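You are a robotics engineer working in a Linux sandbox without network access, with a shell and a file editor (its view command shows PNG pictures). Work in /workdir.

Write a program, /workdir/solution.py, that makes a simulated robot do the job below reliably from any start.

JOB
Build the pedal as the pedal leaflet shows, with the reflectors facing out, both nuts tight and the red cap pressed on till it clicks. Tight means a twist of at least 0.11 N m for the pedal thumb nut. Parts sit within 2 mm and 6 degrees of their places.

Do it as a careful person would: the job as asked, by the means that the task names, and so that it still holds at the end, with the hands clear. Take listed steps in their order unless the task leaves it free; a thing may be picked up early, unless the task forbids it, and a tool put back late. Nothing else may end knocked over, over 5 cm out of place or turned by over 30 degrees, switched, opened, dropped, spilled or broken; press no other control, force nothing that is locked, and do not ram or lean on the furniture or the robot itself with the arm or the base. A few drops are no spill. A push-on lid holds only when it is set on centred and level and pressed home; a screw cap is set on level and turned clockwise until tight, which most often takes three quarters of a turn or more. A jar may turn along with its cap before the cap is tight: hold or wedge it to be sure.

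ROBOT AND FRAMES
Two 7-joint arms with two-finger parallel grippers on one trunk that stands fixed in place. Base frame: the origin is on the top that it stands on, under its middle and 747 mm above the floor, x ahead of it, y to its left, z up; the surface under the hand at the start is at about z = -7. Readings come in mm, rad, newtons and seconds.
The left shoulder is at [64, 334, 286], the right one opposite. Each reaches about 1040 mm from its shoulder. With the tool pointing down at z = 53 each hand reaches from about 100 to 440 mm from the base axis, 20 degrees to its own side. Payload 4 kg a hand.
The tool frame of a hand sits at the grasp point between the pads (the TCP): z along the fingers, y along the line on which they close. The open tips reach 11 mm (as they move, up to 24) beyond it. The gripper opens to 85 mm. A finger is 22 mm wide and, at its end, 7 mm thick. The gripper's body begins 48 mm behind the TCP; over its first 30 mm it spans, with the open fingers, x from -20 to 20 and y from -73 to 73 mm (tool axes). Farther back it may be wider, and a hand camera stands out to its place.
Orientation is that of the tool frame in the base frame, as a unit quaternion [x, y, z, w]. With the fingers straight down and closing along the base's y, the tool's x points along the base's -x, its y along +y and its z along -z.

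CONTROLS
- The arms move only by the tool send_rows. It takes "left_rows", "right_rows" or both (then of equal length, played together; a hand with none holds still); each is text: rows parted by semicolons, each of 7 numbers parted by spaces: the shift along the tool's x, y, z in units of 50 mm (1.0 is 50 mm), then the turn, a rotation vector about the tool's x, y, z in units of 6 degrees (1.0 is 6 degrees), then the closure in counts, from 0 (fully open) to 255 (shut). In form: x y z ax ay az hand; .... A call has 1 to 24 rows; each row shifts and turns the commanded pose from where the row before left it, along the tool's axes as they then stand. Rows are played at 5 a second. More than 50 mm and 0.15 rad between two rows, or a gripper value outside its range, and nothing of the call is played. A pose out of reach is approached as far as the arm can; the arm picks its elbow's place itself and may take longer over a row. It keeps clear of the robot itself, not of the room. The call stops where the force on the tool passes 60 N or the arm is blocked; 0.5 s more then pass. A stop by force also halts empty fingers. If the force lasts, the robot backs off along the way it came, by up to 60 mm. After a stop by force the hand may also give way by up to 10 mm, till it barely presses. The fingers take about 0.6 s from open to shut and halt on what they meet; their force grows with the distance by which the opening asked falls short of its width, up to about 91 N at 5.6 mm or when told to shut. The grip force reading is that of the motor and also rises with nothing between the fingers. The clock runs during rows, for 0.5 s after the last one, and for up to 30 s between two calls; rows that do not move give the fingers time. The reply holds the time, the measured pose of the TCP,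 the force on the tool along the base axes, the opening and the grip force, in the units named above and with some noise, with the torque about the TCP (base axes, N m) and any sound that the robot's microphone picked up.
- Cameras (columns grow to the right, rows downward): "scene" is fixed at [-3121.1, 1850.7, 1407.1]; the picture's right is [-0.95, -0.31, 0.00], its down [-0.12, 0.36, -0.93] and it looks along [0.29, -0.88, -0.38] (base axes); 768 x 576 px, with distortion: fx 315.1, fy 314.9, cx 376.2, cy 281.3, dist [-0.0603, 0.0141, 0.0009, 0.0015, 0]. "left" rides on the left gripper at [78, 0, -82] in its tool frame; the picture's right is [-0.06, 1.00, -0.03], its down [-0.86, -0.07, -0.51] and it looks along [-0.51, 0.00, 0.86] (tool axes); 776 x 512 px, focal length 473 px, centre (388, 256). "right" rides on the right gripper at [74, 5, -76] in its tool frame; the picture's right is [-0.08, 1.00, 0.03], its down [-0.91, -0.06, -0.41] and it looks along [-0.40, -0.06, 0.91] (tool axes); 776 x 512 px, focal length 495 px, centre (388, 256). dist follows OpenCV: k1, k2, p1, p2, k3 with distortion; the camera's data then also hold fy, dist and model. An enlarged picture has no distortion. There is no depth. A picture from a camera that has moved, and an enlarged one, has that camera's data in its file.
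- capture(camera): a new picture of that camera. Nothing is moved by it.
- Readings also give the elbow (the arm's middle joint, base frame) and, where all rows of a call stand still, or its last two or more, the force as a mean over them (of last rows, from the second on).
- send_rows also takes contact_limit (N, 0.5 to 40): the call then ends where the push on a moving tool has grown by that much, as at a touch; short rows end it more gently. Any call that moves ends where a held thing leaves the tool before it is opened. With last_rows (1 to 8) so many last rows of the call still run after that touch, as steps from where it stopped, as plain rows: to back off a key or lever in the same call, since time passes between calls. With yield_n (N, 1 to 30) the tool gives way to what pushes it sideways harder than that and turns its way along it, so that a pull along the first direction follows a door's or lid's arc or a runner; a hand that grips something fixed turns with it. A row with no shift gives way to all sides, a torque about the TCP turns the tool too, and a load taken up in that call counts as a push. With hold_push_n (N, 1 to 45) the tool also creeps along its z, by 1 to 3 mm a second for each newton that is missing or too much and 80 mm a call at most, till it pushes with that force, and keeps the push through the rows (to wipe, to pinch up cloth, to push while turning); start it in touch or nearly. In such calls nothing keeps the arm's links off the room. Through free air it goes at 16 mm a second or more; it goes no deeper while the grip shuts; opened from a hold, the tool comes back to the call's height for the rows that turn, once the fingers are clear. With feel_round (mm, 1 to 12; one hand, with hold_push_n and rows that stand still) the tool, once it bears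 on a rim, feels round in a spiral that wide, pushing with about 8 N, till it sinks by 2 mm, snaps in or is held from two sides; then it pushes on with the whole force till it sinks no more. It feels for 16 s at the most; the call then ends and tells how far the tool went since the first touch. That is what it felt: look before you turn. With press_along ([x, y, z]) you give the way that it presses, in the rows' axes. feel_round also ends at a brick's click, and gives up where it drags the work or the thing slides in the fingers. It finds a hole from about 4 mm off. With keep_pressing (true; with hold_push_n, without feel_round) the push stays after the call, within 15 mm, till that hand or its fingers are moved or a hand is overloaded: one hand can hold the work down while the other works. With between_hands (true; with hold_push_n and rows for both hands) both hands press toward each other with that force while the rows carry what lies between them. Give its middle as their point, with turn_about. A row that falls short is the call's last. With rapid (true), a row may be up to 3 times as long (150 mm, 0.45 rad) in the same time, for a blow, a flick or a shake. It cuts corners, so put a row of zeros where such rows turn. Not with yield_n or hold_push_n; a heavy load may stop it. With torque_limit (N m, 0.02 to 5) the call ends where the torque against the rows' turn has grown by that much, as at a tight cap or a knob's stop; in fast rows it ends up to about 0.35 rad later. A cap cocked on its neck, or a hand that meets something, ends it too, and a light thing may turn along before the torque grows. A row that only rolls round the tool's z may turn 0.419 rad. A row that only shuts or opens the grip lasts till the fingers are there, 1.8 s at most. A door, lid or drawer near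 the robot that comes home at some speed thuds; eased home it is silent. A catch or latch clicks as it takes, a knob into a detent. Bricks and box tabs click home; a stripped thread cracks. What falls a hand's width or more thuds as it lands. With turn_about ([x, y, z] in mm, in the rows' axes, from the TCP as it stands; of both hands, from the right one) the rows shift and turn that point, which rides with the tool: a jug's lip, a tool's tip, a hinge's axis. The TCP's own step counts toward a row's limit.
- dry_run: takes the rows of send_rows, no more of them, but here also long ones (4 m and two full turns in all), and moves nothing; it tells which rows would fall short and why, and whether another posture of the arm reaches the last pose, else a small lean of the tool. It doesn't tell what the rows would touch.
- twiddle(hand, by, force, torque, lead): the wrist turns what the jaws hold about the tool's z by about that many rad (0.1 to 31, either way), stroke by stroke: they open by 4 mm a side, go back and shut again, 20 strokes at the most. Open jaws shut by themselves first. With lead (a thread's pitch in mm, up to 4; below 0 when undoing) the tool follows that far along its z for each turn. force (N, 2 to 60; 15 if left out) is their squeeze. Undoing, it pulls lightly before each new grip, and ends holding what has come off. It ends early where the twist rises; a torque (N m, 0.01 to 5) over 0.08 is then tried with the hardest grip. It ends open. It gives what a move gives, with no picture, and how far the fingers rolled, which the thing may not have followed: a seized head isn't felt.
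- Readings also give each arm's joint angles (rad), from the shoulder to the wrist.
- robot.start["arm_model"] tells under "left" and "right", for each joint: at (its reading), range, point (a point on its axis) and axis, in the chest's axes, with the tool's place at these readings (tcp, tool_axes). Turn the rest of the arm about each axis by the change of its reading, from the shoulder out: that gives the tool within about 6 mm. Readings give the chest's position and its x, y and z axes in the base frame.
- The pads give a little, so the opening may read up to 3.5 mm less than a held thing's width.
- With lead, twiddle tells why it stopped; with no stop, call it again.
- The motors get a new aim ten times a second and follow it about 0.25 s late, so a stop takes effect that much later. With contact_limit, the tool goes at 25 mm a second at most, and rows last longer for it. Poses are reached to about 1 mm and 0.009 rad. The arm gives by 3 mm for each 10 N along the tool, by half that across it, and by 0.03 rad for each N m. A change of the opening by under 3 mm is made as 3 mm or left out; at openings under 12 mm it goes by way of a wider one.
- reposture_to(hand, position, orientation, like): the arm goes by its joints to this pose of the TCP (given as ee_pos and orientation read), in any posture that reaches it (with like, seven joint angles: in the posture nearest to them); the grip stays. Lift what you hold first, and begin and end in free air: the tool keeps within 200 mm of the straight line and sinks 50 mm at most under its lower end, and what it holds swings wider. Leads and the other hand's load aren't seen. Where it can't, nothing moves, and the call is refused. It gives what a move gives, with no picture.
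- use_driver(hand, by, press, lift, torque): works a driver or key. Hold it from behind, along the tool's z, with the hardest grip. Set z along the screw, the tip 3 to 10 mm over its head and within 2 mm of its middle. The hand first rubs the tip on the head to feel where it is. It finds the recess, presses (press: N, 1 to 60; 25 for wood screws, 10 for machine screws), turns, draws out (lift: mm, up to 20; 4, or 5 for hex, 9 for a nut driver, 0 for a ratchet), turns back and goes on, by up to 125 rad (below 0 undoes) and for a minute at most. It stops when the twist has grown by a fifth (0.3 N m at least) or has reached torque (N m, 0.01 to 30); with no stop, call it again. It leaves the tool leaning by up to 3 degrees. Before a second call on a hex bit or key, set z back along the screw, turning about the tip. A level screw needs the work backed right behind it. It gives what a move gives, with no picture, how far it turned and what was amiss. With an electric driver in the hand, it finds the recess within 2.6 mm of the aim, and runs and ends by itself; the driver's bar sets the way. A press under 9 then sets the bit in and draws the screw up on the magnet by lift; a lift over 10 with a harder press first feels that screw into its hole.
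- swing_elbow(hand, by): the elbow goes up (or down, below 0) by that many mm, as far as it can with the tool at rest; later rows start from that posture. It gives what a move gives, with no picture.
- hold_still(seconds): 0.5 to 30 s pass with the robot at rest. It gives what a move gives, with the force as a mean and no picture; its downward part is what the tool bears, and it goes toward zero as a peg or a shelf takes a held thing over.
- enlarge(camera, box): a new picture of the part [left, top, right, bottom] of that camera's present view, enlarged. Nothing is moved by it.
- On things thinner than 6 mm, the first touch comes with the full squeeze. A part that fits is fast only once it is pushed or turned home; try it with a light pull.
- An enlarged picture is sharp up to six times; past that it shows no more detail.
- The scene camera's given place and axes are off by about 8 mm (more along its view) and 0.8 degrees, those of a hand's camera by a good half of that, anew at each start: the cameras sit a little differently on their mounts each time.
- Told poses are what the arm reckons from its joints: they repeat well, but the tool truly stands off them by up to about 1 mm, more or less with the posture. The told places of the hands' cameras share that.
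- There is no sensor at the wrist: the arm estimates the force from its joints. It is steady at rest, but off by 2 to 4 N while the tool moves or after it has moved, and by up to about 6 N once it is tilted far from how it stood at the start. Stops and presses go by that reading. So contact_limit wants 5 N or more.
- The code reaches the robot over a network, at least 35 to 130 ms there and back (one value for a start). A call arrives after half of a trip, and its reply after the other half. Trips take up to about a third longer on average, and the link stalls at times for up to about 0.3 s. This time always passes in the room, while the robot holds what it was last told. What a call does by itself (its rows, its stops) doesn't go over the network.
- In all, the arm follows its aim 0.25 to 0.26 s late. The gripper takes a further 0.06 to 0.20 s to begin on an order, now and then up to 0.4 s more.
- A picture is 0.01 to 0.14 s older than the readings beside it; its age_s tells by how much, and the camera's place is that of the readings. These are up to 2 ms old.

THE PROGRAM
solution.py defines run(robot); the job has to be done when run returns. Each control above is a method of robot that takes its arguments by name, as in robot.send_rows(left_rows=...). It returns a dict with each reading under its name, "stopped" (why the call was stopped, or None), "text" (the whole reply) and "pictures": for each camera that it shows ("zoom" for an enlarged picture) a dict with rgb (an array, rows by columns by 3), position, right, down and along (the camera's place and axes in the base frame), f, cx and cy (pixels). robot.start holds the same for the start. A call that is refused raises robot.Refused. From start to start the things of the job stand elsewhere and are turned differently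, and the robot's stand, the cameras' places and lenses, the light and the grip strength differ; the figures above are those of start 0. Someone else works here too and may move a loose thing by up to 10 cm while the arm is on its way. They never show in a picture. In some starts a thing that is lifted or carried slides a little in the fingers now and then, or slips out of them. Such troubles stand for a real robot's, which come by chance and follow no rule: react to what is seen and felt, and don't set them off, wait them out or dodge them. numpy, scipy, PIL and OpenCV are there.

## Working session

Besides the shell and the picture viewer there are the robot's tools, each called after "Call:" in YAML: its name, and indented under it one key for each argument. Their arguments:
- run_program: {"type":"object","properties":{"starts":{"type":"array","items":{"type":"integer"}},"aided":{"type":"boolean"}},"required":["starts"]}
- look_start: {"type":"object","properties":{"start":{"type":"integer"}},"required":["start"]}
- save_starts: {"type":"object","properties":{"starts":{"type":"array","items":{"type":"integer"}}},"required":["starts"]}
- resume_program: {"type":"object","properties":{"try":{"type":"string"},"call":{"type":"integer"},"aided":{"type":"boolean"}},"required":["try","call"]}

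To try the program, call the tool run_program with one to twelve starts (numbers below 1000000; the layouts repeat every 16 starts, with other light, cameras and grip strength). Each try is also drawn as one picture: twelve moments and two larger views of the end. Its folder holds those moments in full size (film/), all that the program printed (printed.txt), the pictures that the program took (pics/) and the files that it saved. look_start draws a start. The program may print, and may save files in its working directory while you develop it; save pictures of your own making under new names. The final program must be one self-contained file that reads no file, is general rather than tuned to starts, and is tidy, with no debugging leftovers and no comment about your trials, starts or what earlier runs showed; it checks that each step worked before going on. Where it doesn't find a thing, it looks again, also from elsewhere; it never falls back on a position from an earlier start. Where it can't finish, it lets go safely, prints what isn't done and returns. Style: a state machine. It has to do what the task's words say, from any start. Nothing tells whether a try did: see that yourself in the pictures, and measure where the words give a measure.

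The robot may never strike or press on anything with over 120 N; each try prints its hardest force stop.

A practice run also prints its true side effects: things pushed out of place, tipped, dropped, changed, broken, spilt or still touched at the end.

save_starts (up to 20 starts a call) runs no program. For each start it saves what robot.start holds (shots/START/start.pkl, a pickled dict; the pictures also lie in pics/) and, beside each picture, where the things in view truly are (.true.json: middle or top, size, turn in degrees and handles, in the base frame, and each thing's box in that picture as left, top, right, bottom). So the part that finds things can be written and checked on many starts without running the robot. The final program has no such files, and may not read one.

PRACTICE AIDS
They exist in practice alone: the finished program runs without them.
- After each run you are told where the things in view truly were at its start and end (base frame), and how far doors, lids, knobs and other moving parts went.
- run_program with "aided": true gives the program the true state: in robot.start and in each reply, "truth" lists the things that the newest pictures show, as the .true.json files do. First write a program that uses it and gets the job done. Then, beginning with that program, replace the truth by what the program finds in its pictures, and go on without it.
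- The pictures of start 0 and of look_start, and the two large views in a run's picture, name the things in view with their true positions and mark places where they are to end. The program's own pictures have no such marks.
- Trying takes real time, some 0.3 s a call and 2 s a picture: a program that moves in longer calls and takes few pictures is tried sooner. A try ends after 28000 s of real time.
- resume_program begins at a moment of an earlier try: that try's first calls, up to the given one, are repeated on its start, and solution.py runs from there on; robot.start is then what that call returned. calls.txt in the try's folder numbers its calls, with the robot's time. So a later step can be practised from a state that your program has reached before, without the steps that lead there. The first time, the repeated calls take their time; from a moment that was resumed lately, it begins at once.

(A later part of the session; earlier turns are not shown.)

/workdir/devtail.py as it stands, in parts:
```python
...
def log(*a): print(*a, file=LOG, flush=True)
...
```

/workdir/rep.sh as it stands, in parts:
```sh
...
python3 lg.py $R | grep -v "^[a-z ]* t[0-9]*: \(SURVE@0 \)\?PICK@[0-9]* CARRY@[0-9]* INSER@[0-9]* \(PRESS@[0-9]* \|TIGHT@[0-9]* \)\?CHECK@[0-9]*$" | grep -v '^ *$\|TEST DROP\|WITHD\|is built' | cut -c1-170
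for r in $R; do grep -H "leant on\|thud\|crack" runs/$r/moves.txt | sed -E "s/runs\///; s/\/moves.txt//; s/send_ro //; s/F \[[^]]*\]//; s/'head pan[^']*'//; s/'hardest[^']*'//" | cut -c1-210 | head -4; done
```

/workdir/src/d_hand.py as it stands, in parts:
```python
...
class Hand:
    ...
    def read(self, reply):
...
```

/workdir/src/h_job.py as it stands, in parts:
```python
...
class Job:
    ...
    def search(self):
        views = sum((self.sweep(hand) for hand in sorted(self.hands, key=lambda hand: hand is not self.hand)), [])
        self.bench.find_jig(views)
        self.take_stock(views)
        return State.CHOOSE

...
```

Call:
run_program:
  starts: [104,108,117,118,119,120,121,122,123,124,125,126]

```text
start 104: the program ran to its end; ended at 1073 s after 391 calls; force stops 0; side effects: none; picture: runs/041_start104/film.png
truly, at the start (base frame, mm): rubber tread block middle [323.0, 113.0, 35.0], turned 78.0 degrees; pedal end plate middle [306.0, -276.0, 18.0], turned -108.0 degrees; cassette leaflet middle [583.0, 153.0, 123.0], turned -92.0 degrees; pedal leaflet middle [515.0, -352.0, 123.0], turned -83.0 degrees; pedal board middle [260.0, -64.0, 7.0], turned -92.0 degrees; pedal spindle in its jig middle [209.0, -62.0, 61.0], turned -92.0 degrees
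truly, at the end (base frame, mm): pedal bearing middle [209.0, -62.0, 100.0], turned 124.0 degrees; pedal bearing middle [210.0, -62.0, 47.0], turned 18.0 degrees; pedal barrel middle [210.0, -62.0, 73.0], turned -129.0 degrees; rubber tread block middle [211.0, -34.0, 73.0], turned 89.0 degrees; pedal reflector middle [209.0, -98.0, 72.0], turned 89.0 degrees; rubber tread block middle [208.0, -90.0, 73.0], turned -91.0 degrees; pedal reflector middle [211.0, -26.0, 72.0], turned 89.0 degrees; pedal end plate middle [209.0, -62.0, 104.0], turned -93.0 degrees; pedal thumb nut middle [211.0, -36.0, 112.0], turned -143.0 degrees; pedal thumb nut middle [208.0, -88.0, 112.0], turned 39.0 degrees; dust cap middle [209.0, -62.0, 113.0], turned -150.0 degrees
pick: the bearing slipped out as it was lifted
The lower bearing is home.
The barrel is home.
The upper bearing is home.
The first tread block is home.
The second tread block is home.
The first reflector is home.
The second reflector is home.
The end plate is home.
The first thumb nut is home.
pick: the thumb nut is no longer under the fingers
The second thumb nut is home.
The red cap is home.
The pedal is built.

start 108: the program ran to its end; ended at 1087 s after 430 calls; force stops 0; side effects: none; picture: runs/041_start108/film.png
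truly, at the start (base frame, mm): pedal bearing middle [162.0, -212.0, 20.0], turned -104.0 degrees; pedal bearing middle [160.0, -279.0, 20.0], turned 83.0 degrees; rubber tread block middle [153.0, 151.0, 40.0], turned 91.0 degrees; pedal reflector middle [280.0, 223.0, 39.0], turned -99.0 degrees; rubber tread block middle [99.0, 25.0, 28.0], turned 100.0 degrees; pedal reflector middle [273.0, 122.0, 39.0], turned -90.0 degrees; pedal end plate middle [295.0, -283.0, 22.0], turned -89.0 degrees; pedal thumb nut middle [123.0, -98.0, 4.0], turned -171.0 degrees; pedal thumb nut middle [307.0, -351.0, 16.0], turned -138.0 degrees; dust cap middle [200.0, -272.0, 16.0], turned 62.0 degrees; pedal leaflet middle [501.0, -310.0, 125.0], turned -90.0 degrees; cassette leaflet middle [565.0, 156.0, 125.0], turned -92.0 degrees; pedal board middle [241.0, -61.0, 11.0], turned -92.0 degrees; pedal spindle in its jig middle [188.0, -58.0, 66.0], turned -92.0 degrees
truly, at the end (base frame, mm): pedal bearing middle [189.0, -59.0, 52.0], turned -124.0 degrees; pedal bearing middle [189.0, -59.0, 107.0], turned -9.0 degrees; pedal barrel middle [189.0, -59.0, 79.0], turned -62.0 degrees; rubber tread block middle [188.0, -88.0, 79.0], turned -92.0 degrees; pedal reflector middle [188.0, -97.0, 78.0], turned -92.0 degrees; rubber tread block middle [191.0, -30.0, 79.0], turned 86.0 degrees; pedal reflector middle [191.0, -21.0, 78.0], turned -96.0 degrees; pedal end plate middle [189.0, -59.0, 112.0], turned -93.0 degrees; pedal thumb nut middle [190.0, -32.0, 120.0], turned -132.0 degrees; pedal thumb nut middle [188.0, -86.0, 120.0], turned -141.0 degrees; dust cap middle [189.0, -59.0, 121.0], turned -71.0 degrees
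The lower bearing is home.
The barrel is home.
check: the upper bearing stands 3.9 mm high
check: the upper bearing stands 5.6 mm high
The upper bearing is home.
The first tread block is home.
The second tread block is home.
The first reflector is home.
The second reflector is home.
The end plate is home.
The first thumb nut is home.
The second thumb nut is home.
pick: the red cap is no longer under the fingers
The red cap is home.
The pedal is built.

start 117: the program ran to its end; ended at 997 s after 345 calls; force stops 0; side effects: none; picture: runs/041_start117/film.png
truly, at the start (base frame, mm): pedal reflector middle [309.0, 251.0, 33.0], turned 81.0 degrees; rubber tread block middle [380.0, 219.0, 34.0], turned 57.0 degrees; pedal reflector middle [315.0, 198.0, 33.0], turned 78.0 degrees; pedal leaflet middle [505.0, -293.0, 128.0], turned -92.0 degrees; pedal spindle in its jig middle [221.0, 11.0, 60.0], turned -93.0 degrees; cassette leaflet middle [598.0, 221.0, 128.0], turned -93.0 degrees; pedal board middle [272.0, 8.0, 6.0], turned -93.0 degrees
truly, at the end (base frame, mm): pedal bearing middle [221.0, 10.0, 99.0], turned 75.0 degrees; pedal bearing middle [221.0, 10.0, 46.0], turned 57.0 degrees; pedal barrel middle [221.0, 10.0, 73.0], turned 103.0 degrees; rubber tread block middle [219.0, -17.0, 73.0], turned -93.0 degrees; pedal reflector middle [219.0, -25.0, 72.0], turned 87.0 degrees; rubber tread block middle [223.0, 39.0, 73.0], turned 86.0 degrees; pedal reflector middle [224.0, 47.0, 72.0], turned 86.0 degrees; pedal end plate middle [221.0, 11.0, 104.0], turned 87.0 degrees; pedal thumb nut middle [222.0, 37.0, 112.0], turned -3.0 degrees; pedal thumb nut middle [219.0, -15.0, 112.0], turned -155.0 degrees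; dust cap middle [221.0, 11.0, 113.0], turned 87.0 degrees
The lower bearing is home.
The barrel is home.
The upper bearing is home.
The first tread block is home.
The second tread block is home.
The first reflector is home.
The second reflector is home.
The end plate is home.
The first thumb nut is home.
The second thumb nut is home.
The red cap is home.
The pedal is built.

start 118: the program ran to its end; ended at 980 s after 351 calls; force stops 1, the hardest at 68 N; side effects: none; picture: runs/041_start118/film.png
truly, at the start (base frame, mm): rubber tread block middle [456.0, 158.0, 25.0], turned -167.0 degrees; pedal reflector middle [363.0, 262.0, 36.0], turned 83.0 degrees; pedal reflector middle [333.0, 178.0, 36.0], turned 72.0 degrees; pedal end plate middle [338.0, -238.0, 19.0], turned 76.0 degrees; pedal thumb nut middle [410.0, -213.0, 1.0], turned 60.0 degrees; dust cap middle [325.0, -378.0, 1.0], turned -134.0 degrees; pedal leaflet middle [545.0, -294.0, 133.0], turned -97.0 degrees; pedal spindle in its jig middle [255.0, 0.0, 64.0], turned -97.0 degrees; pedal board middle [308.0, -6.0, 8.0], turned -97.0 degrees; cassette leaflet middle [646.0, 187.0, 133.0], turned -97.0 degrees
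truly, at the end (base frame, mm): pedal bearing middle [254.0, 0.0, 104.0], turned -109.0 degrees; pedal bearing middle [255.0, 0.0, 49.0], turned -118.0 degrees; pedal barrel middle [255.0, 0.0, 77.0], turned 54.0 degrees; rubber tread block middle [258.0, 29.0, 77.0], turned 83.0 degrees; pedal reflector middle [259.0, 38.0, 76.0], turned 82.0 degrees; rubber tread block middle [251.0, -29.0, 77.0], turned -97.0 degrees; pedal reflector middle [250.0, -38.0, 76.0], turned 83.0 degrees; pedal end plate middle [255.0, 0.0, 109.0], turned 83.0 degrees; pedal thumb nut middle [252.0, -27.0, 117.0], turned -43.0 degrees; pedal thumb nut middle [258.0, 27.0, 117.0], turned 111.0 degrees; dust cap middle [255.0, 0.0, 118.0], turned 39.0 degrees
The lower bearing is home.
The barrel is home.
The upper bearing is home.
The first tread block is home.
The second tread block is home.
The first reflector is home.
The second reflector is home.
The end plate is home.
The first thumb nut is home.
The second thumb nut is home.
The red cap is home.
The pedal is built.

start 119: the program ran to its end; ended at 927 s after 355 calls; force stops 1, the hardest at 60 N; side effects: none; picture: runs/041_start119/film.png
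truly, at the start (base frame, mm): pedal barrel middle [235.0, -81.0, 39.0], turned -139.0 degrees; rubber tread block middle [277.0, 414.0, 39.0], turned -136.0 degrees; pedal reflector middle [324.0, 465.0, 38.0], turned 87.0 degrees; rubber tread block middle [208.0, 386.0, 39.0], turned 40.0 degrees; pedal reflector middle [309.0, 404.0, 38.0], turned 69.0 degrees; pedal end plate middle [339.0, -17.0, 22.0], turned 96.0 degrees; pedal leaflet middle [535.0, -153.0, 125.0], turned -101.0 degrees; cassette leaflet middle [612.0, 417.0, 125.0], turned -93.0 degrees; pedal board middle [287.0, 203.0, 11.0], turned -93.0 degrees; pedal spindle in its jig middle [235.0, 205.0, 65.0], turned -93.0 degrees
truly, at the end (base frame, mm): pedal bearing middle [236.0, 206.0, 51.0], turned -173.0 degrees; pedal bearing middle [236.0, 206.0, 104.0], turned 128.0 degrees; pedal barrel middle [236.0, 206.0, 78.0], turned -112.0 degrees; rubber tread block middle [237.0, 234.0, 78.0], turned 88.0 degrees; pedal reflector middle [237.0, 243.0, 77.0], turned -92.0 degrees; rubber tread block middle [234.0, 178.0, 78.0], turned -92.0 degrees; pedal end plate middle [236.0, 205.0, 109.0], turned 87.0 degrees; pedal thumb nut middle [234.0, 180.0, 117.0], turned 44.0 degrees; pedal thumb nut middle [237.0, 232.0, 117.0], turned 138.0 degrees; dust cap middle [235.0, 206.0, 118.0], turned -56.0 degrees
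pick: the bearing slipped out as it was lifted
check: the lower bearing stands 2.2 mm high
The lower bearing is home.
The barrel is home.
The upper bearing is home.
The first tread block is home.
The second tread block is home.
The first reflector is home.
The second reflector is home.
The end plate is home.
The first thumb nut is home.
The second thumb nut is home.
The red cap is home.
The pedal is built.

start 120: the program ran to its end; ended at 1262 s after 434 calls; force stops 0; side effects: none; picture: runs/041_start120/film.png
truly, at the start (base frame, mm): rubber tread block middle [323.0, 113.0, 35.0], turned 78.0 degrees; rubber tread block middle [258.0, -175.0, 35.0], turned 137.0 degrees; pedal end plate middle [307.0, -276.0, 18.0], turned -108.0 degrees; pedal thumb nut middle [271.0, -239.0, 12.0], turned 176.0 degrees; pedal leaflet middle [515.0, -352.0, 123.0], turned -83.0 degrees; cassette leaflet middle [583.0, 153.0, 123.0], turned -92.0 degrees; pedal board middle [260.0, -64.0, 7.0], turned -92.0 degrees; pedal spindle in its jig middle [209.0, -62.0, 61.0], turned -92.0 degrees; bicycle bell middle [775.0, -111.0, 43.0], turned 25.0 degrees
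truly, at the end (base frame, mm): pedal barrel middle [216.0, -62.0, 73.0], turned -143.0 degrees; rubber tread block middle [224.0, -36.0, 73.0], turned 72.0 degrees; pedal reflector middle [227.0, -27.0, 72.0], turned 72.0 degrees; rubber tread block middle [208.0, -90.0, 73.0], turned -108.0 degrees; pedal reflector middle [205.0, -98.0, 72.0], turned 73.0 degrees; pedal end plate middle [216.0, -63.0, 104.0], turned -107.0 degrees; pedal thumb nut middle [223.0, -38.0, 112.0], turned -15.0 degrees; pedal thumb nut middle [208.0, -88.0, 112.0], turned 59.0 degrees; dust cap middle [216.0, -63.0, 113.0], turned -156.0 degrees
The lower bearing is home.
The barrel is home.
The upper bearing is home.
The first tread block is home.
The second tread block is home.
The first reflector is home.
The second reflector is home.
The end plate is home.
check: the jig was not where it had been
The first thumb nut is home.
carry: the left arm was stopped on its way: stopped in row 5 (left hand): the held thing left the tool; the commanded pose is now the measured one
check: the second thumb nut is not on the jig
The second thumb nut is home.
The red cap is home.
The pedal is built.

start 121: the program ran to its end; ended at 1069 s after 371 calls; force stops 0; side effects: none; picture: runs/041_start121/film.png
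truly, at the start (base frame, mm): rubber tread block middle [113.0, 93.0, 25.0], turned -111.0 degrees; rubber tread block middle [379.0, -175.0, 25.0], turned 152.0 degrees; pedal end plate middle [290.0, -287.0, 18.0], turned -87.0 degrees; pedal thumb nut middle [248.0, -222.0, 12.0], turned 113.0 degrees; dust cap middle [362.0, -305.0, 1.0], turned 135.0 degrees; cassette leaflet middle [586.0, 136.0, 130.0], turned -95.0 degrees; pedal leaflet middle [515.0, -321.0, 130.0], turned -97.0 degrees; pedal board middle [253.0, -66.0, 7.0], turned -95.0 degrees; pedal spindle in its jig middle [201.0, -61.0, 62.0], turned -95.0 degrees; bicycle bell middle [882.0, 5.0, 42.0], turned 20.0 degrees
truly, at the end (base frame, mm): pedal bearing middle [201.0, -61.0, 48.0], turned -120.0 degrees; pedal bearing middle [202.0, -61.0, 103.0], turned -27.0 degrees; pedal barrel middle [202.0, -61.0, 75.0], turned 13.0 degrees; rubber tread block middle [199.0, -90.0, 75.0], turned -95.0 degrees; pedal reflector middle [204.0, -24.0, 74.0], turned 85.0 degrees; rubber tread block middle [204.0, -33.0, 75.0], turned 85.0 degrees; pedal reflector middle [199.0, -99.0, 74.0], turned 84.0 degrees; pedal end plate middle [202.0, -61.0, 107.0], turned -95.0 degrees; pedal thumb nut middle [204.0, -35.0, 115.0], turned -106.0 degrees; pedal thumb nut middle [199.0, -88.0, 115.0], turned -43.0 degrees; dust cap middle [202.0, -61.0, 116.0], turned 79.0 degrees
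The lower bearing is home.
The barrel is home.
The upper bearing is home.
The first tread block is home.
The second tread block is home.
The first reflector is home.
check: the second reflector stands 2.0 mm high
The second reflector is home.
The end plate is home.
The first thumb nut is home.
The second thumb nut is home.
pick: the red cap is no longer under the fingers
The red cap is home.
The pedal is built.

start 122: the program ran to its end; ended at 1140 s after 415 calls; force stops 0; side effects: none; picture: runs/041_start122/film.png
truly, at the start (base frame, mm): pedal reflector middle [305.0, 322.0, 33.0], turned 88.0 degrees; pedal reflector middle [306.0, 206.0, 33.0], turned 89.0 degrees; pedal end plate middle [344.0, -210.0, 16.0], turned 95.0 degrees; pedal thumb nut middle [438.0, -80.0, -2.0], turned 160.0 degrees; pedal leaflet middle [572.0, -254.0, 114.0], turned -94.0 degrees; cassette leaflet middle [595.0, 245.0, 114.0], turned -90.0 degrees; pedal board middle [280.0, 17.0, 4.0], turned -90.0 degrees; pedal spindle in its jig middle [226.0, 17.0, 62.0], turned -90.0 degrees
truly, at the end (base frame, mm): pedal bearing middle [226.0, 17.0, 104.0], turned 73.0 degrees; pedal bearing middle [226.0, 17.0, 47.0], turned -115.0 degrees; pedal barrel middle [227.0, 17.0, 75.0], turned -132.0 degrees; rubber tread block middle [225.0, -13.0, 75.0], turned -90.0 degrees; pedal reflector middle [225.0, -22.0, 74.0], turned -90.0 degrees; rubber tread block middle [227.0, 47.0, 75.0], turned 87.0 degrees; pedal reflector middle [227.0, 57.0, 74.0], turned 88.0 degrees; pedal end plate middle [227.0, 17.0, 109.0], turned 89.0 degrees; pedal thumb nut middle [226.0, 45.0, 117.0], turned -11.0 degrees; pedal thumb nut middle [226.0, -11.0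, 117.0], turned -179.0 degrees; dust cap middle [226.0, 17.0, 118.0], turned 60.0 degrees
The lower bearing is home.
The barrel is home.
The upper bearing is home.
The first tread block is home.
The second tread block is home.
The first reflector is home.
check: the second reflector stands 1.6 mm high
The second reflector is home.
The end plate is home.
The first thumb nut is home.
The second thumb nut is home.
The red cap is home.
The pedal is built.

start 123: the program ran to its end; ended at 1062 s after 446 calls; force stops 0; side effects: none; picture: runs/041_start123/film.png
truly, at the start (base frame, mm): pedal end plate middle [320.0, -151.0, 15.0], turned 90.0 degrees; pedal leaflet middle [531.0, -237.0, 119.0], turned -96.0 degrees; cassette leaflet middle [588.0, 284.0, 119.0], turned -92.0 degrees; pedal board middle [268.0, 63.0, 4.0], turned -92.0 degrees; pedal spindle in its jig middle [216.0, 64.0, 58.0], turned -92.0 degrees
truly, at the end (base frame, mm): pedal barrel middle [217.0, 64.0, 71.0], turned 15.0 degrees; rubber tread block middle [218.0, 92.0, 71.0], turned 88.0 degrees; pedal reflector middle [216.0, 27.0, 70.0], turned -91.0 degrees; rubber tread block middle [216.0, 35.0, 71.0], turned -92.0 degrees; pedal end plate middle [217.0, 64.0, 103.0], turned 88.0 degrees; pedal thumb nut middle [217.0, 90.0, 111.0], turned 26.0 degrees; pedal thumb nut middle [216.0, 37.0, 111.0], turned -15.0 degrees; dust cap middle [217.0, 64.0, 111.0], turned -77.0 degrees
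The lower bearing is home.
The barrel is home.
The upper bearing is home.
The first tread block is home.
The second tread block is home.
The first reflector is home.
pick: the reflector slipped out as it was lifted
The second reflector is home.
The end plate is home.
pick: the thumb nut is no longer under the fingers
The first thumb nut is home.
The second thumb nut is home.
carry: the left arm was stopped on its way: stopped in row 11 (left hand): the held thing left the tool; the commanded pose is now the measured one
check: the red cap is not on the jig
The red cap is home.
The pedal is built.

start 124: the program ran to its end; ended at 987 s after 372 calls; force stops 0; side effects: none; picture: runs/041_start124/film.png
truly, at the start (base frame, mm): rubber tread block middle [99.0, 25.0, 28.0], turned 100.0 degrees; pedal leaflet middle [501.0, -310.0, 125.0], turned -90.0 degrees; cassette leaflet middle [565.0, 156.0, 125.0], turned -92.0 degrees; pedal board middle [241.0, -61.0, 11.0], turned -92.0 degrees; pedal spindle in its jig middle [188.0, -58.0, 66.0], turned -92.0 degrees; bicycle bell middle [774.0, -89.0, 46.0], turned 30.0 degrees
truly, at the end (base frame, mm): pedal bearing middle [189.0, -59.0, 52.0], turned -114.0 degrees; pedal bearing middle [189.0, -59.0, 107.0], turned -10.0 degrees; pedal barrel middle [188.0, -59.0, 79.0], turned -62.0 degrees; rubber tread block middle [187.0, -88.0, 79.0], turned -92.0 degrees; pedal reflector middle [191.0, -20.0, 78.0], turned -91.0 degrees; rubber tread block middle [190.0, -29.0, 79.0], turned 87.0 degrees; pedal reflector middle [187.0, -97.0, 78.0], turned -93.0 degrees; pedal end plate middle [189.0, -58.0, 112.0], turned -93.0 degrees; pedal thumb nut middle [190.0, -32.0,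 120.0], turned -138.0 degrees; pedal thumb nut middle [188.0, -86.0, 120.0], turned -140.0 degrees; dust cap middle [189.0, -59.0, 121.0], turned 45.0 degrees
The lower bearing is home.
The barrel is home.
The upper bearing is home.
The first tread block is home.
The second tread block is home.
The first reflector is home.
The second reflector is home.
The end plate is home.
The first thumb nut is home.
The second thumb nut is home.
The red cap is home.
The pedal is built.

start 125: the program ran to its end; ended at 919 s after 367 calls; force stops 0; side effects: none; picture: runs/041_start125/film.png
truly, at the start (base frame, mm): rubber tread block middle [294.0, 211.0, 36.0], turned -178.0 degrees; pedal thumb nut middle [377.0, -236.0, 12.0], turned 122.0 degrees; cassette leaflet middle [569.0, 214.0, 119.0], turned -87.0 degrees; pedal leaflet middle [583.0, -237.0, 119.0], turned -92.0 degrees; pedal board middle [266.0, -29.0, 7.0], turned -87.0 degrees; pedal spindle in its jig middle [213.0, -32.0, 63.0], turned -87.0 degrees; bicycle bell middle [758.0, -18.0, 41.0], turned -41.0 degrees
truly, at the end (base frame, mm): pedal bearing middle [213.0, -32.0, 103.0], turned 69.0 degrees; pedal bearing middle [213.0, -32.0, 48.0], turned -109.0 degrees; pedal barrel middle [213.0, -32.0, 76.0], turned -23.0 degrees; rubber tread block middle [214.0, -60.0, 76.0], turned -88.0 degrees; pedal reflector middle [212.0, 6.0, 75.0], turned 93.0 degrees; rubber tread block middle [212.0, -2.0, 76.0], turned 93.0 degrees; pedal reflector middle [215.0, -69.0, 75.0], turned 92.0 degrees; pedal end plate middle [213.0, -32.0, 108.0], turned -87.0 degrees; pedal thumb nut middle [212.0, -5.0, 117.0], turned 173.0 degrees; pedal thumb nut middle [214.0,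 -59.0, 117.0], turned -79.0 degrees; dust cap middle [213.0, -32.0, 117.0], turned -4.0 degrees
The lower bearing is home.
The barrel is home.
The upper bearing is home.
The first tread block is home.
The second tread block is home.
The first reflector is home.
The second reflector is home.
The end plate is home.
The first thumb nut is home.
The second thumb nut is home.
The red cap is home.
The pedal is built.

start 126: the program ran to its end; ended at 855 s after 347 calls; force stops 0; side effects: none; picture: runs/041_start126/film.png
truly, at the start (base frame, mm): rubber tread block middle [351.0, 273.0, 34.0], turned 97.0 degrees; pedal end plate middle [332.0, -151.0, 17.0], turned -107.0 degrees; dust cap middle [412.0, -171.0, 0.0], turned -61.0 degrees; cassette leaflet middle [619.0, 270.0, 125.0], turned -95.0 degrees; pedal leaflet middle [565.0, -219.0, 125.0], turned -101.0 degrees; pedal board middle [288.0, 65.0, 6.0], turned -95.0 degrees; pedal spindle in its jig middle [237.0, 69.0, 60.0], turned -95.0 degrees
truly, at the end (base frame, mm): pedal bearing middle [237.0, 69.0, 99.0], turned -111.0 degrees; pedal bearing middle [237.0, 69.0, 46.0], turned -124.0 degrees; pedal barrel middle [237.0, 69.0, 73.0], turned 32.0 degrees; rubber tread block middle [239.0, 98.0, 73.0], turned 85.0 degrees; pedal reflector middle [234.0, 33.0, 72.0], turned -95.0 degrees; rubber tread block middle [235.0, 41.0, 73.0], turned -94.0 degrees; pedal reflector middle [240.0, 106.0, 72.0], turned -95.0 degrees; pedal end plate middle [237.0, 70.0, 104.0], turned -95.0 degrees; pedal thumb nut middle [235.0, 43.0, 112.0], turned -117.0 degrees; pedal thumb nut middle [239.0, 95.0, 112.0], turned -158.0 degrees; dust cap middle [237.0, 69.0, 112.0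], turned -95.0 degrees
The lower bearing is home.
The barrel is home.
The upper bearing is home.
The first tread block is home.
The second tread block is home.
The first reflector is home.
The second reflector is home.
The end plate is home.
The first thumb nut is home.
The second thumb nut is home.
The red cap is home.
The pedal is built.
```

```bash
cd /workdir && grep -n "^TIGHTEN\|^CHECK.*thumb" runs/041_start120/log.txt; grep -A1 "^CHECK.*thumb\|^CARRY.*thumb\|^CARRY red" runs/041_start120/log.txt | grep follow | cut -c1-110; grep "twiddle" runs/041_start120/moves.txt | sed -E "s/q \[[^]]*\]//" | cut -c1-520; echo; for s in 118 119; do grep -B3 -m1 "hardest" runs/041_start$s/moves.txt | sed -E "s/q \[[^]]*\]//; s/'press_along[^]]*\]//" | cut -c1-200;  done; grep "^PRESS" runs/041_start11[89]/log.txt; grep "find_on_jig.*lower" runs/041_start119/log.txt
```

```text
127:TIGHTEN first thumb nut call 268 t484
128:CHECK first thumb nut call 281 t777
133:CHECK first thumb nut call 291 t789
144:CHECK second thumb nut call 305 t807
171:TIGHTEN second thumb nut call 385 t944
172:CHECK second thumb nut call 398 t1205
    follow_jig #54 0.0s jig m0.60 [209.46 -61.07  43.16] yaw-92.4 tilt[0. 0.] sz-0.004
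    follow_jig #55 0.1s jig m0.15 [208.59 -60.64  43.18] yaw-91.9 tilt[0. 0.] sz0.005
    follow_jig #58 0.1s jig m0.60 [215.61 -61.46  43.16] yaw-106.9 tilt[ 0. -0.] sz-0.005
    follow_jig #61 0.1s jig m0.56 [215.66 -61.68  43.16] yaw-107.1 tilt[ 0. -0.] sz-0.005
    follow_jig #82 0.0s jig m0.57 [215.88 -62.65  43.17] yaw-107.0 tilt[0. 0.] sz-0.001
    follow_jig #83 0.1s jig m0.56 [215.78 -61.87  43.15] yaw-107.4 tilt[ 0. -0.] sz-0.003
    follow_jig #86 0.1s jig m0.70 [215.33 -62.37  43.14] yaw-107.1 tilt[0. 0.] sz-0.006
272 t550 twiddle l 1  {'by': 16, 'force': 20, 'torque': 0.22, 'lead': 0.8} [208.2, -87.9, 138.2] F [0.5, -1.6, 0.4] g 25.2 0.1  ['fingers rolled: 8.395', 'strokes: 8']
274 t616 twiddle l 1  {'by': 16, 'force': 20, 'torque': 0.22, 'lead': 0.8} [208.3, -88.3, 139.4] F [1.2, 0.3, 0.7] g 25.5 0.0  ['fingers rolled: 8.395', 'strokes: 8']
276 t682 twiddle l 1  {'by': 16, 'force': 20, 'torque': 0.22, 'lead': 0.8} [208.1, -88.3, 137.8] F [1.0, -1.1, 0.0] g 25.5 0.0  ['fingers rolled: 8.395', 'strokes: 8']
278 t756 twiddle l 1  {'by': 16, 'force': 20, 'torque': 0.22, 'lead': 0.8} [208.2, -87.7, 139.5] F [-0.1, -1.8, -0.6] g 24.8 0.1  ['fingers rolled: 7.487', 'strokes: 9', 'stopped: the twist at the wrist rose to the torque asked for']
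280 t776 twiddle l 1  {'by': 1.5, 'force': 20, 'torque': 0.22, 'lead': 0.8} [207.7, -87.3, 138.0] F [0.6, -0.7, 0.1] g 25.2 0.3  ['fingers rolled: 0.122', 'strokes: 3', 'stopped: the twist at the wrist rose to the torque asked for']
389 t1010 twiddle r 1  {'by': 16, 'force': 20, 'torque': 0.22, 'lead': 0.8} [223.3, -37.5, 136.2] F [-0.8, 1.2, -1.3] g 25.2 0.1  ['fingers rolled: 9.425', 'strokes: 7']
391 t1076 twiddle r 1  {'by': 16, 'force': 20, 'torque': 0.22, 'lead': 0.8} [223.0, -37.7, 136.5] F [-0.4, -0.3, -1.1] g 25.2 0.1  ['fingers rolled: 9.948', 'strokes: 7']
393 t1142 twiddle r 1  {'by': 16, 'force': 20, 'torque': 0.22, 'lead': 0.8} [223.2, -37.1, 136.1] F [-1.4, 1.1, -2.5] g 25.5 0.7  ['fingers rolled: 9.774', 'strokes: 7']
395 t1183 twiddle r 1  {'by': 16, 'force': 20, 'torque': 0.22, 'lead': 0.8} [223.5, -37.3, 137.6] F [-0.8, 0.0, -2.5] g 25.2 0.0  ['fingers rolled: 3.927', 'strokes: 5', 'stopped: the twist at the wrist rose to the torque asked for']
397 t1204 twiddle r 1  {'by': 1.5, 'force': 20, 'torque': 0.22, 'lead': 0.8} [222.8, -36.6, 137.8] F [-1.6, -0.4, -1.8] g 25.5 0.1  ['fingers rolled: 0.017', 'strokes: 2', 'stopped: the twist at the wrist rose to the torque asked for']

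139 t256 send_ro l 3 175  [254.8, -0.2, 163.0] F [0.5, -0.7, 1.2] g 26.4 0.1  
140 t257 send_ro l 1 216  [254.8, -0.2, 163.0] F [0.4, -0.7, 1.1] g 12.4 0.2  
141 t260 send_ro l 9 216 {'contact_limit': 7} [254.5, -0.7, 139.0] F [0.4, 0.1, 3.2] g 12.4 0.4  ["stopped in row 9 (left hand): the force on the tool changed by as much as was asked; the commanded po
142 t264 send_ro l 15 216 {'hold_push_n': 45, } [256.4, -1.3, 132.1] F [-0.1, -0.2, 3.6] g 12.4 0.1  ['stops so far: 1, the hardest at 68 N', 'stopped in row 15 (left hand): the force on the tool pass
146 t224 send_ro r 3 177  [235.5, 206.2, 162.7] F [0.1, 0.3, -0.8] g 26.0 0.0  
147 t225 send_ro r 1 216  [235.5, 206.2, 162.7] F [0.1, 0.4, -0.8] g 13.2 0.0  
148 t227 send_ro r 9 216 {'contact_limit': 7} [235.7, 206.4, 137.4] F [0.4, -0.9, 0.7] g 13.2 0.0  ["stopped in row 9 (right hand): the force on the tool changed by as much as was asked; the commanded
149 t230 send_ro r 15 216 {'hold_push_n': 45, } [235.6, 208.9, 132.2] F [0.1, -1.4, 3.3] g 10.0 0.1  ['stops so far: 1, the hardest at 60 N', 'stopped in row 9 (right hand): the force on the tool pass
runs/041_start118/log.txt:PRESS barrel call 111 t215
runs/041_start118/log.txt:PRESS upper bearing call 137 t255
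runs/041_start118/log.txt:PRESS red cap call 339 t961
runs/041_start119/log.txt:PRESS lower bearing call 91 t145
runs/041_start119/log.txt:PRESS barrel call 117 t186
runs/041_start119/log.txt:PRESS upper bearing call 144 t223
runs/041_start119/log.txt:PRESS red cap call 341 t902
    find_on_jig #27 0.5s lower bearing m0.66 [-0.31  0.55  2.21] yaw0.0 tilt[-0.7  0.1]
    find_on_jig #28 0.5s lower bearing m0.67 [-0.1   0.23  0.38] yaw-0.0 tilt[-0.1 -0.1]
```

```bash
cd /workdir && python3 - <<'E'
import glob,re
for r in sorted(glob.glob('runs/0[34]*')):
    try: L=open(r+'/log.txt').read()
    except: continue
    if r[5:8]<'039' or 'CARRY red cap' not in L: continue
    y=[float(re.search(r'yaw([-0-9.]+)',L[L.index(k):][L[L.index(k):].index('follow_jig'):]).group(1)) for k in('CARRY first thumb','CARRY second thumb','CARRY red cap')]
    T=[l for l in open(r+'/moves.txt') if ' twiddle ' in l]
    print(r[5:],'dyaw %.1f %.1f'%(y[1]-y[0],y[2]-y[1]),' '.join((re.search(r'rolled[^0-9-]*([-0-9.]+)',t) or [0,'?'])[1]+('T' if 'torque asked' in t else '') for t in T))
E
```

```text
039_start100 dyaw -0.2 0.0 8.395 8.395 8.395 8.395 5.376T 0.0T 16.005 16.005 7.383T 0.017T
039_start101 dyaw -0.1 -0.2 14.661 8.378 10.472 6.283T 0.0T 16.005 16.005 7.662T 0.14T
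039_start102 dyaw 0.2 0.1 15.708 15.708 5.62T 0.035T 15.882 15.882 5.777T 0.035T
039_start103 dyaw -0.1 0.0 16.005 16.005 10.455T 0.367T 16.005 16.005 11.519T 0.716T
039_start105 dyaw -0.1 -0.2 14.661 8.395 8.395 2.356T 0.209T 16.005 16.005 2.094T 0.035T
039_start106 dyaw -0.2 0.1 14.661 11.519 8.5T 1.501 0.035T 0.035T 16.005 16.005 3.072T 0.559T
039_start107 dyaw -0.1 -0.1 16.005 16.005 4.782T 0.017T 16.005 16.005 4.904T 0.017T
039_start97 dyaw 0.0 0.0 16.005 15.882 8.936T 0.017T 16.005 16.005 9.111T 0.035T
039_start99 dyaw 0.0 -0.1 16.005 16.005 5.061T 0.035T 16.005 16.005 5.149T 0.192T
040_start109 dyaw 0.0 0.0 10.647 8.57 8.57 6.632T 0.14T 14.661 10.472 8.395 0.681T 0.209T
040_start110 dyaw -0.2 -0.1 16.005 16.005 1.641T 0.035T 16.005 16.005 1.641T 0.035T
040_start111 dyaw 0.2 0.1 15.533 15.533 1.204T 0.017T 15.708 15.708 0.541T 0.017T
040_start112 dyaw -0.4 0.0 15.882 15.341T 0.017T 14.835 8.57 8.011T 0.017T
040_start113 dyaw 0.1 2.0 10.647 8.57 8.57 8.57 4.503T 0.017T 10.647 8.57 10.664 8.57 2.409T 0.192T
040_start114 dyaw -0.2 0.1 14.486 11.345 6.213T 0.035T 11.17 11.17 10.018T 0.035T
040_start115 dyaw -0.2 0.0 10.647 8.57 8.57 8.57 0.733T 0.524T 10.018 10.036 13.439 3.735T 0.122T
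040_start116 dyaw 0.1 -0.3 8.395 8.395 8.395 8.395 5.376T 0.122T 16.005 16.005 6.65T 0.035T
040_start96 dyaw -0.1 -0.1 16.005 15.568T 1.501 0.0T 0.0T 16.005 16.005 0.384T 0.035T
040_start98 dyaw 0.1 -1.0 16.005 16.005 0.192T 0.332T 16.005 16.005 0.209T 0.035T
041_start104 dyaw 0.0 -0.2 9.425 8.395 8.395 6.772T 0.017T 16.005 16.005 1.658T 0.017T
041_start108 dyaw 0.2 -0.1 15.708 15.708 7.086T 0.0T 16.005 16.005 5.969T 0.192T
041_start117 dyaw -0.3 0.3 14.661 9.425 10.472 4.677T 0.0T 16.005 16.005 7.662T 0.017T
041_start118 dyaw -0.3 0.0 15.708 15.882 5.794T 0.192T 15.882 15.882 6.091T 0.017T
041_start119 dyaw 0.0 0.1 16.005 16.005 11.153T 0.209T 16.005 16.005 11.135T 0.035T
041_start120 dyaw -14.7 0.0 8.395 8.395 8.395 7.487T 0.122T 9.425 9.948 9.774 3.927T 0.017T
041_start121 dyaw -0.2 0.0 10.472 9.425 8.395 5.969T 0.157T 10.996 10.716 12.462T 0.035T
041_start122 dyaw 0.0 -0.2 11.519 10.472 9.425 3.368T 0.14T 16.005 16.005 3.054T 0.541T
041_start123 dyaw -0.2 0.1 16.005 16.005 5.027T 0.035T 16.005 16.005 5.149T 0.035T
041_start124 dyaw 0.1 -0.2 15.882 15.882 5.777T 0.716T 16.005 16.005 5.969T 0.035T
041_start125 dyaw -0.1 0.0 16.005 16.005 1.641T 0.017T 16.005 16.005 1.693T 0.035T
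041_start126 dyaw -0.2 0.1 16.005 16.005 1.641T 0.017T 16.005 16.005 1.239T 0.035T
```

```bash
cd /workdir && ls && cat mk.py && wc -l src/*.py && grep -n "NUT_TIGHT" -r src
```

```text
C3.npy
CAL.pkl
dev.py
devjob.py
devtail.py
dv.py
e1.py
e2.py
e25.py
e26.py
e3.py
ed.py
exp1.py
exp2.py
exp3.py
leaf.py
lg.py
lib0.py
mk.py
mont.py
mv.py
old
pics
plot.py
poses3.pkl
rep.sh
runs
shots
solution.py
src
src_034
src_039
st1.py
st2.py
start0
stress.py
t1.py
t10.py
t11.py
t12.py
t13.py
t14.py
t15.py
t16.py
t17.py
t18.py
t19.py
t2.py
t20.py
t21.py
t22.py
t22b.py
t23.py
t24.py
t25.py
t26.py
t27.py
t3.py
t4.py
t5.py
t6.py
t7.py
t8.py
t9.py
tr.py
v
# mk.py [final] | mk.py RUN CALL [exp.py]
import sys,glob,pickle,base64,zlib
s=''.join(open(f).read() for f in sorted(glob.glob('src/*.py')))
a=sys.argv[1:]
if a!=['final']:
    s+=open('devtail.py').read()+open('devjob.py').read()
    if len(a)>=2:
        st=[x for x in pickle.load(open(f'runs/{a[0]}/states.pkl','rb')) if x[0]==int(a[1])][0]; print('resume in',st[2])
        s+='RESUME=%r\n'%base64.b64encode(zlib.compress(pickle.dumps(st[2:])))
    if len(a) in (1,3): s+=open(a[-1]).read()
compile(s,'solution.py','exec'); open('solution.py','w').write(s)
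   176 src/a_geom.py
   206 src/b_shapes.py
   245 src/c_fit.py
   235 src/d_hand.py
   188 src/e_find.py
   266 src/f_bench.py
   249 src/g_plan.py
   529 src/h_job.py
  2094 total
src/h_job.py:9:NUT_TIGHT, NUT_PITCH = 0.11, 0.8
src/h_job.py:481:        torque = NUT_TIGHT * (2.0 if self.visits[State.TIGHTEN] == 1 else 1.4)
```

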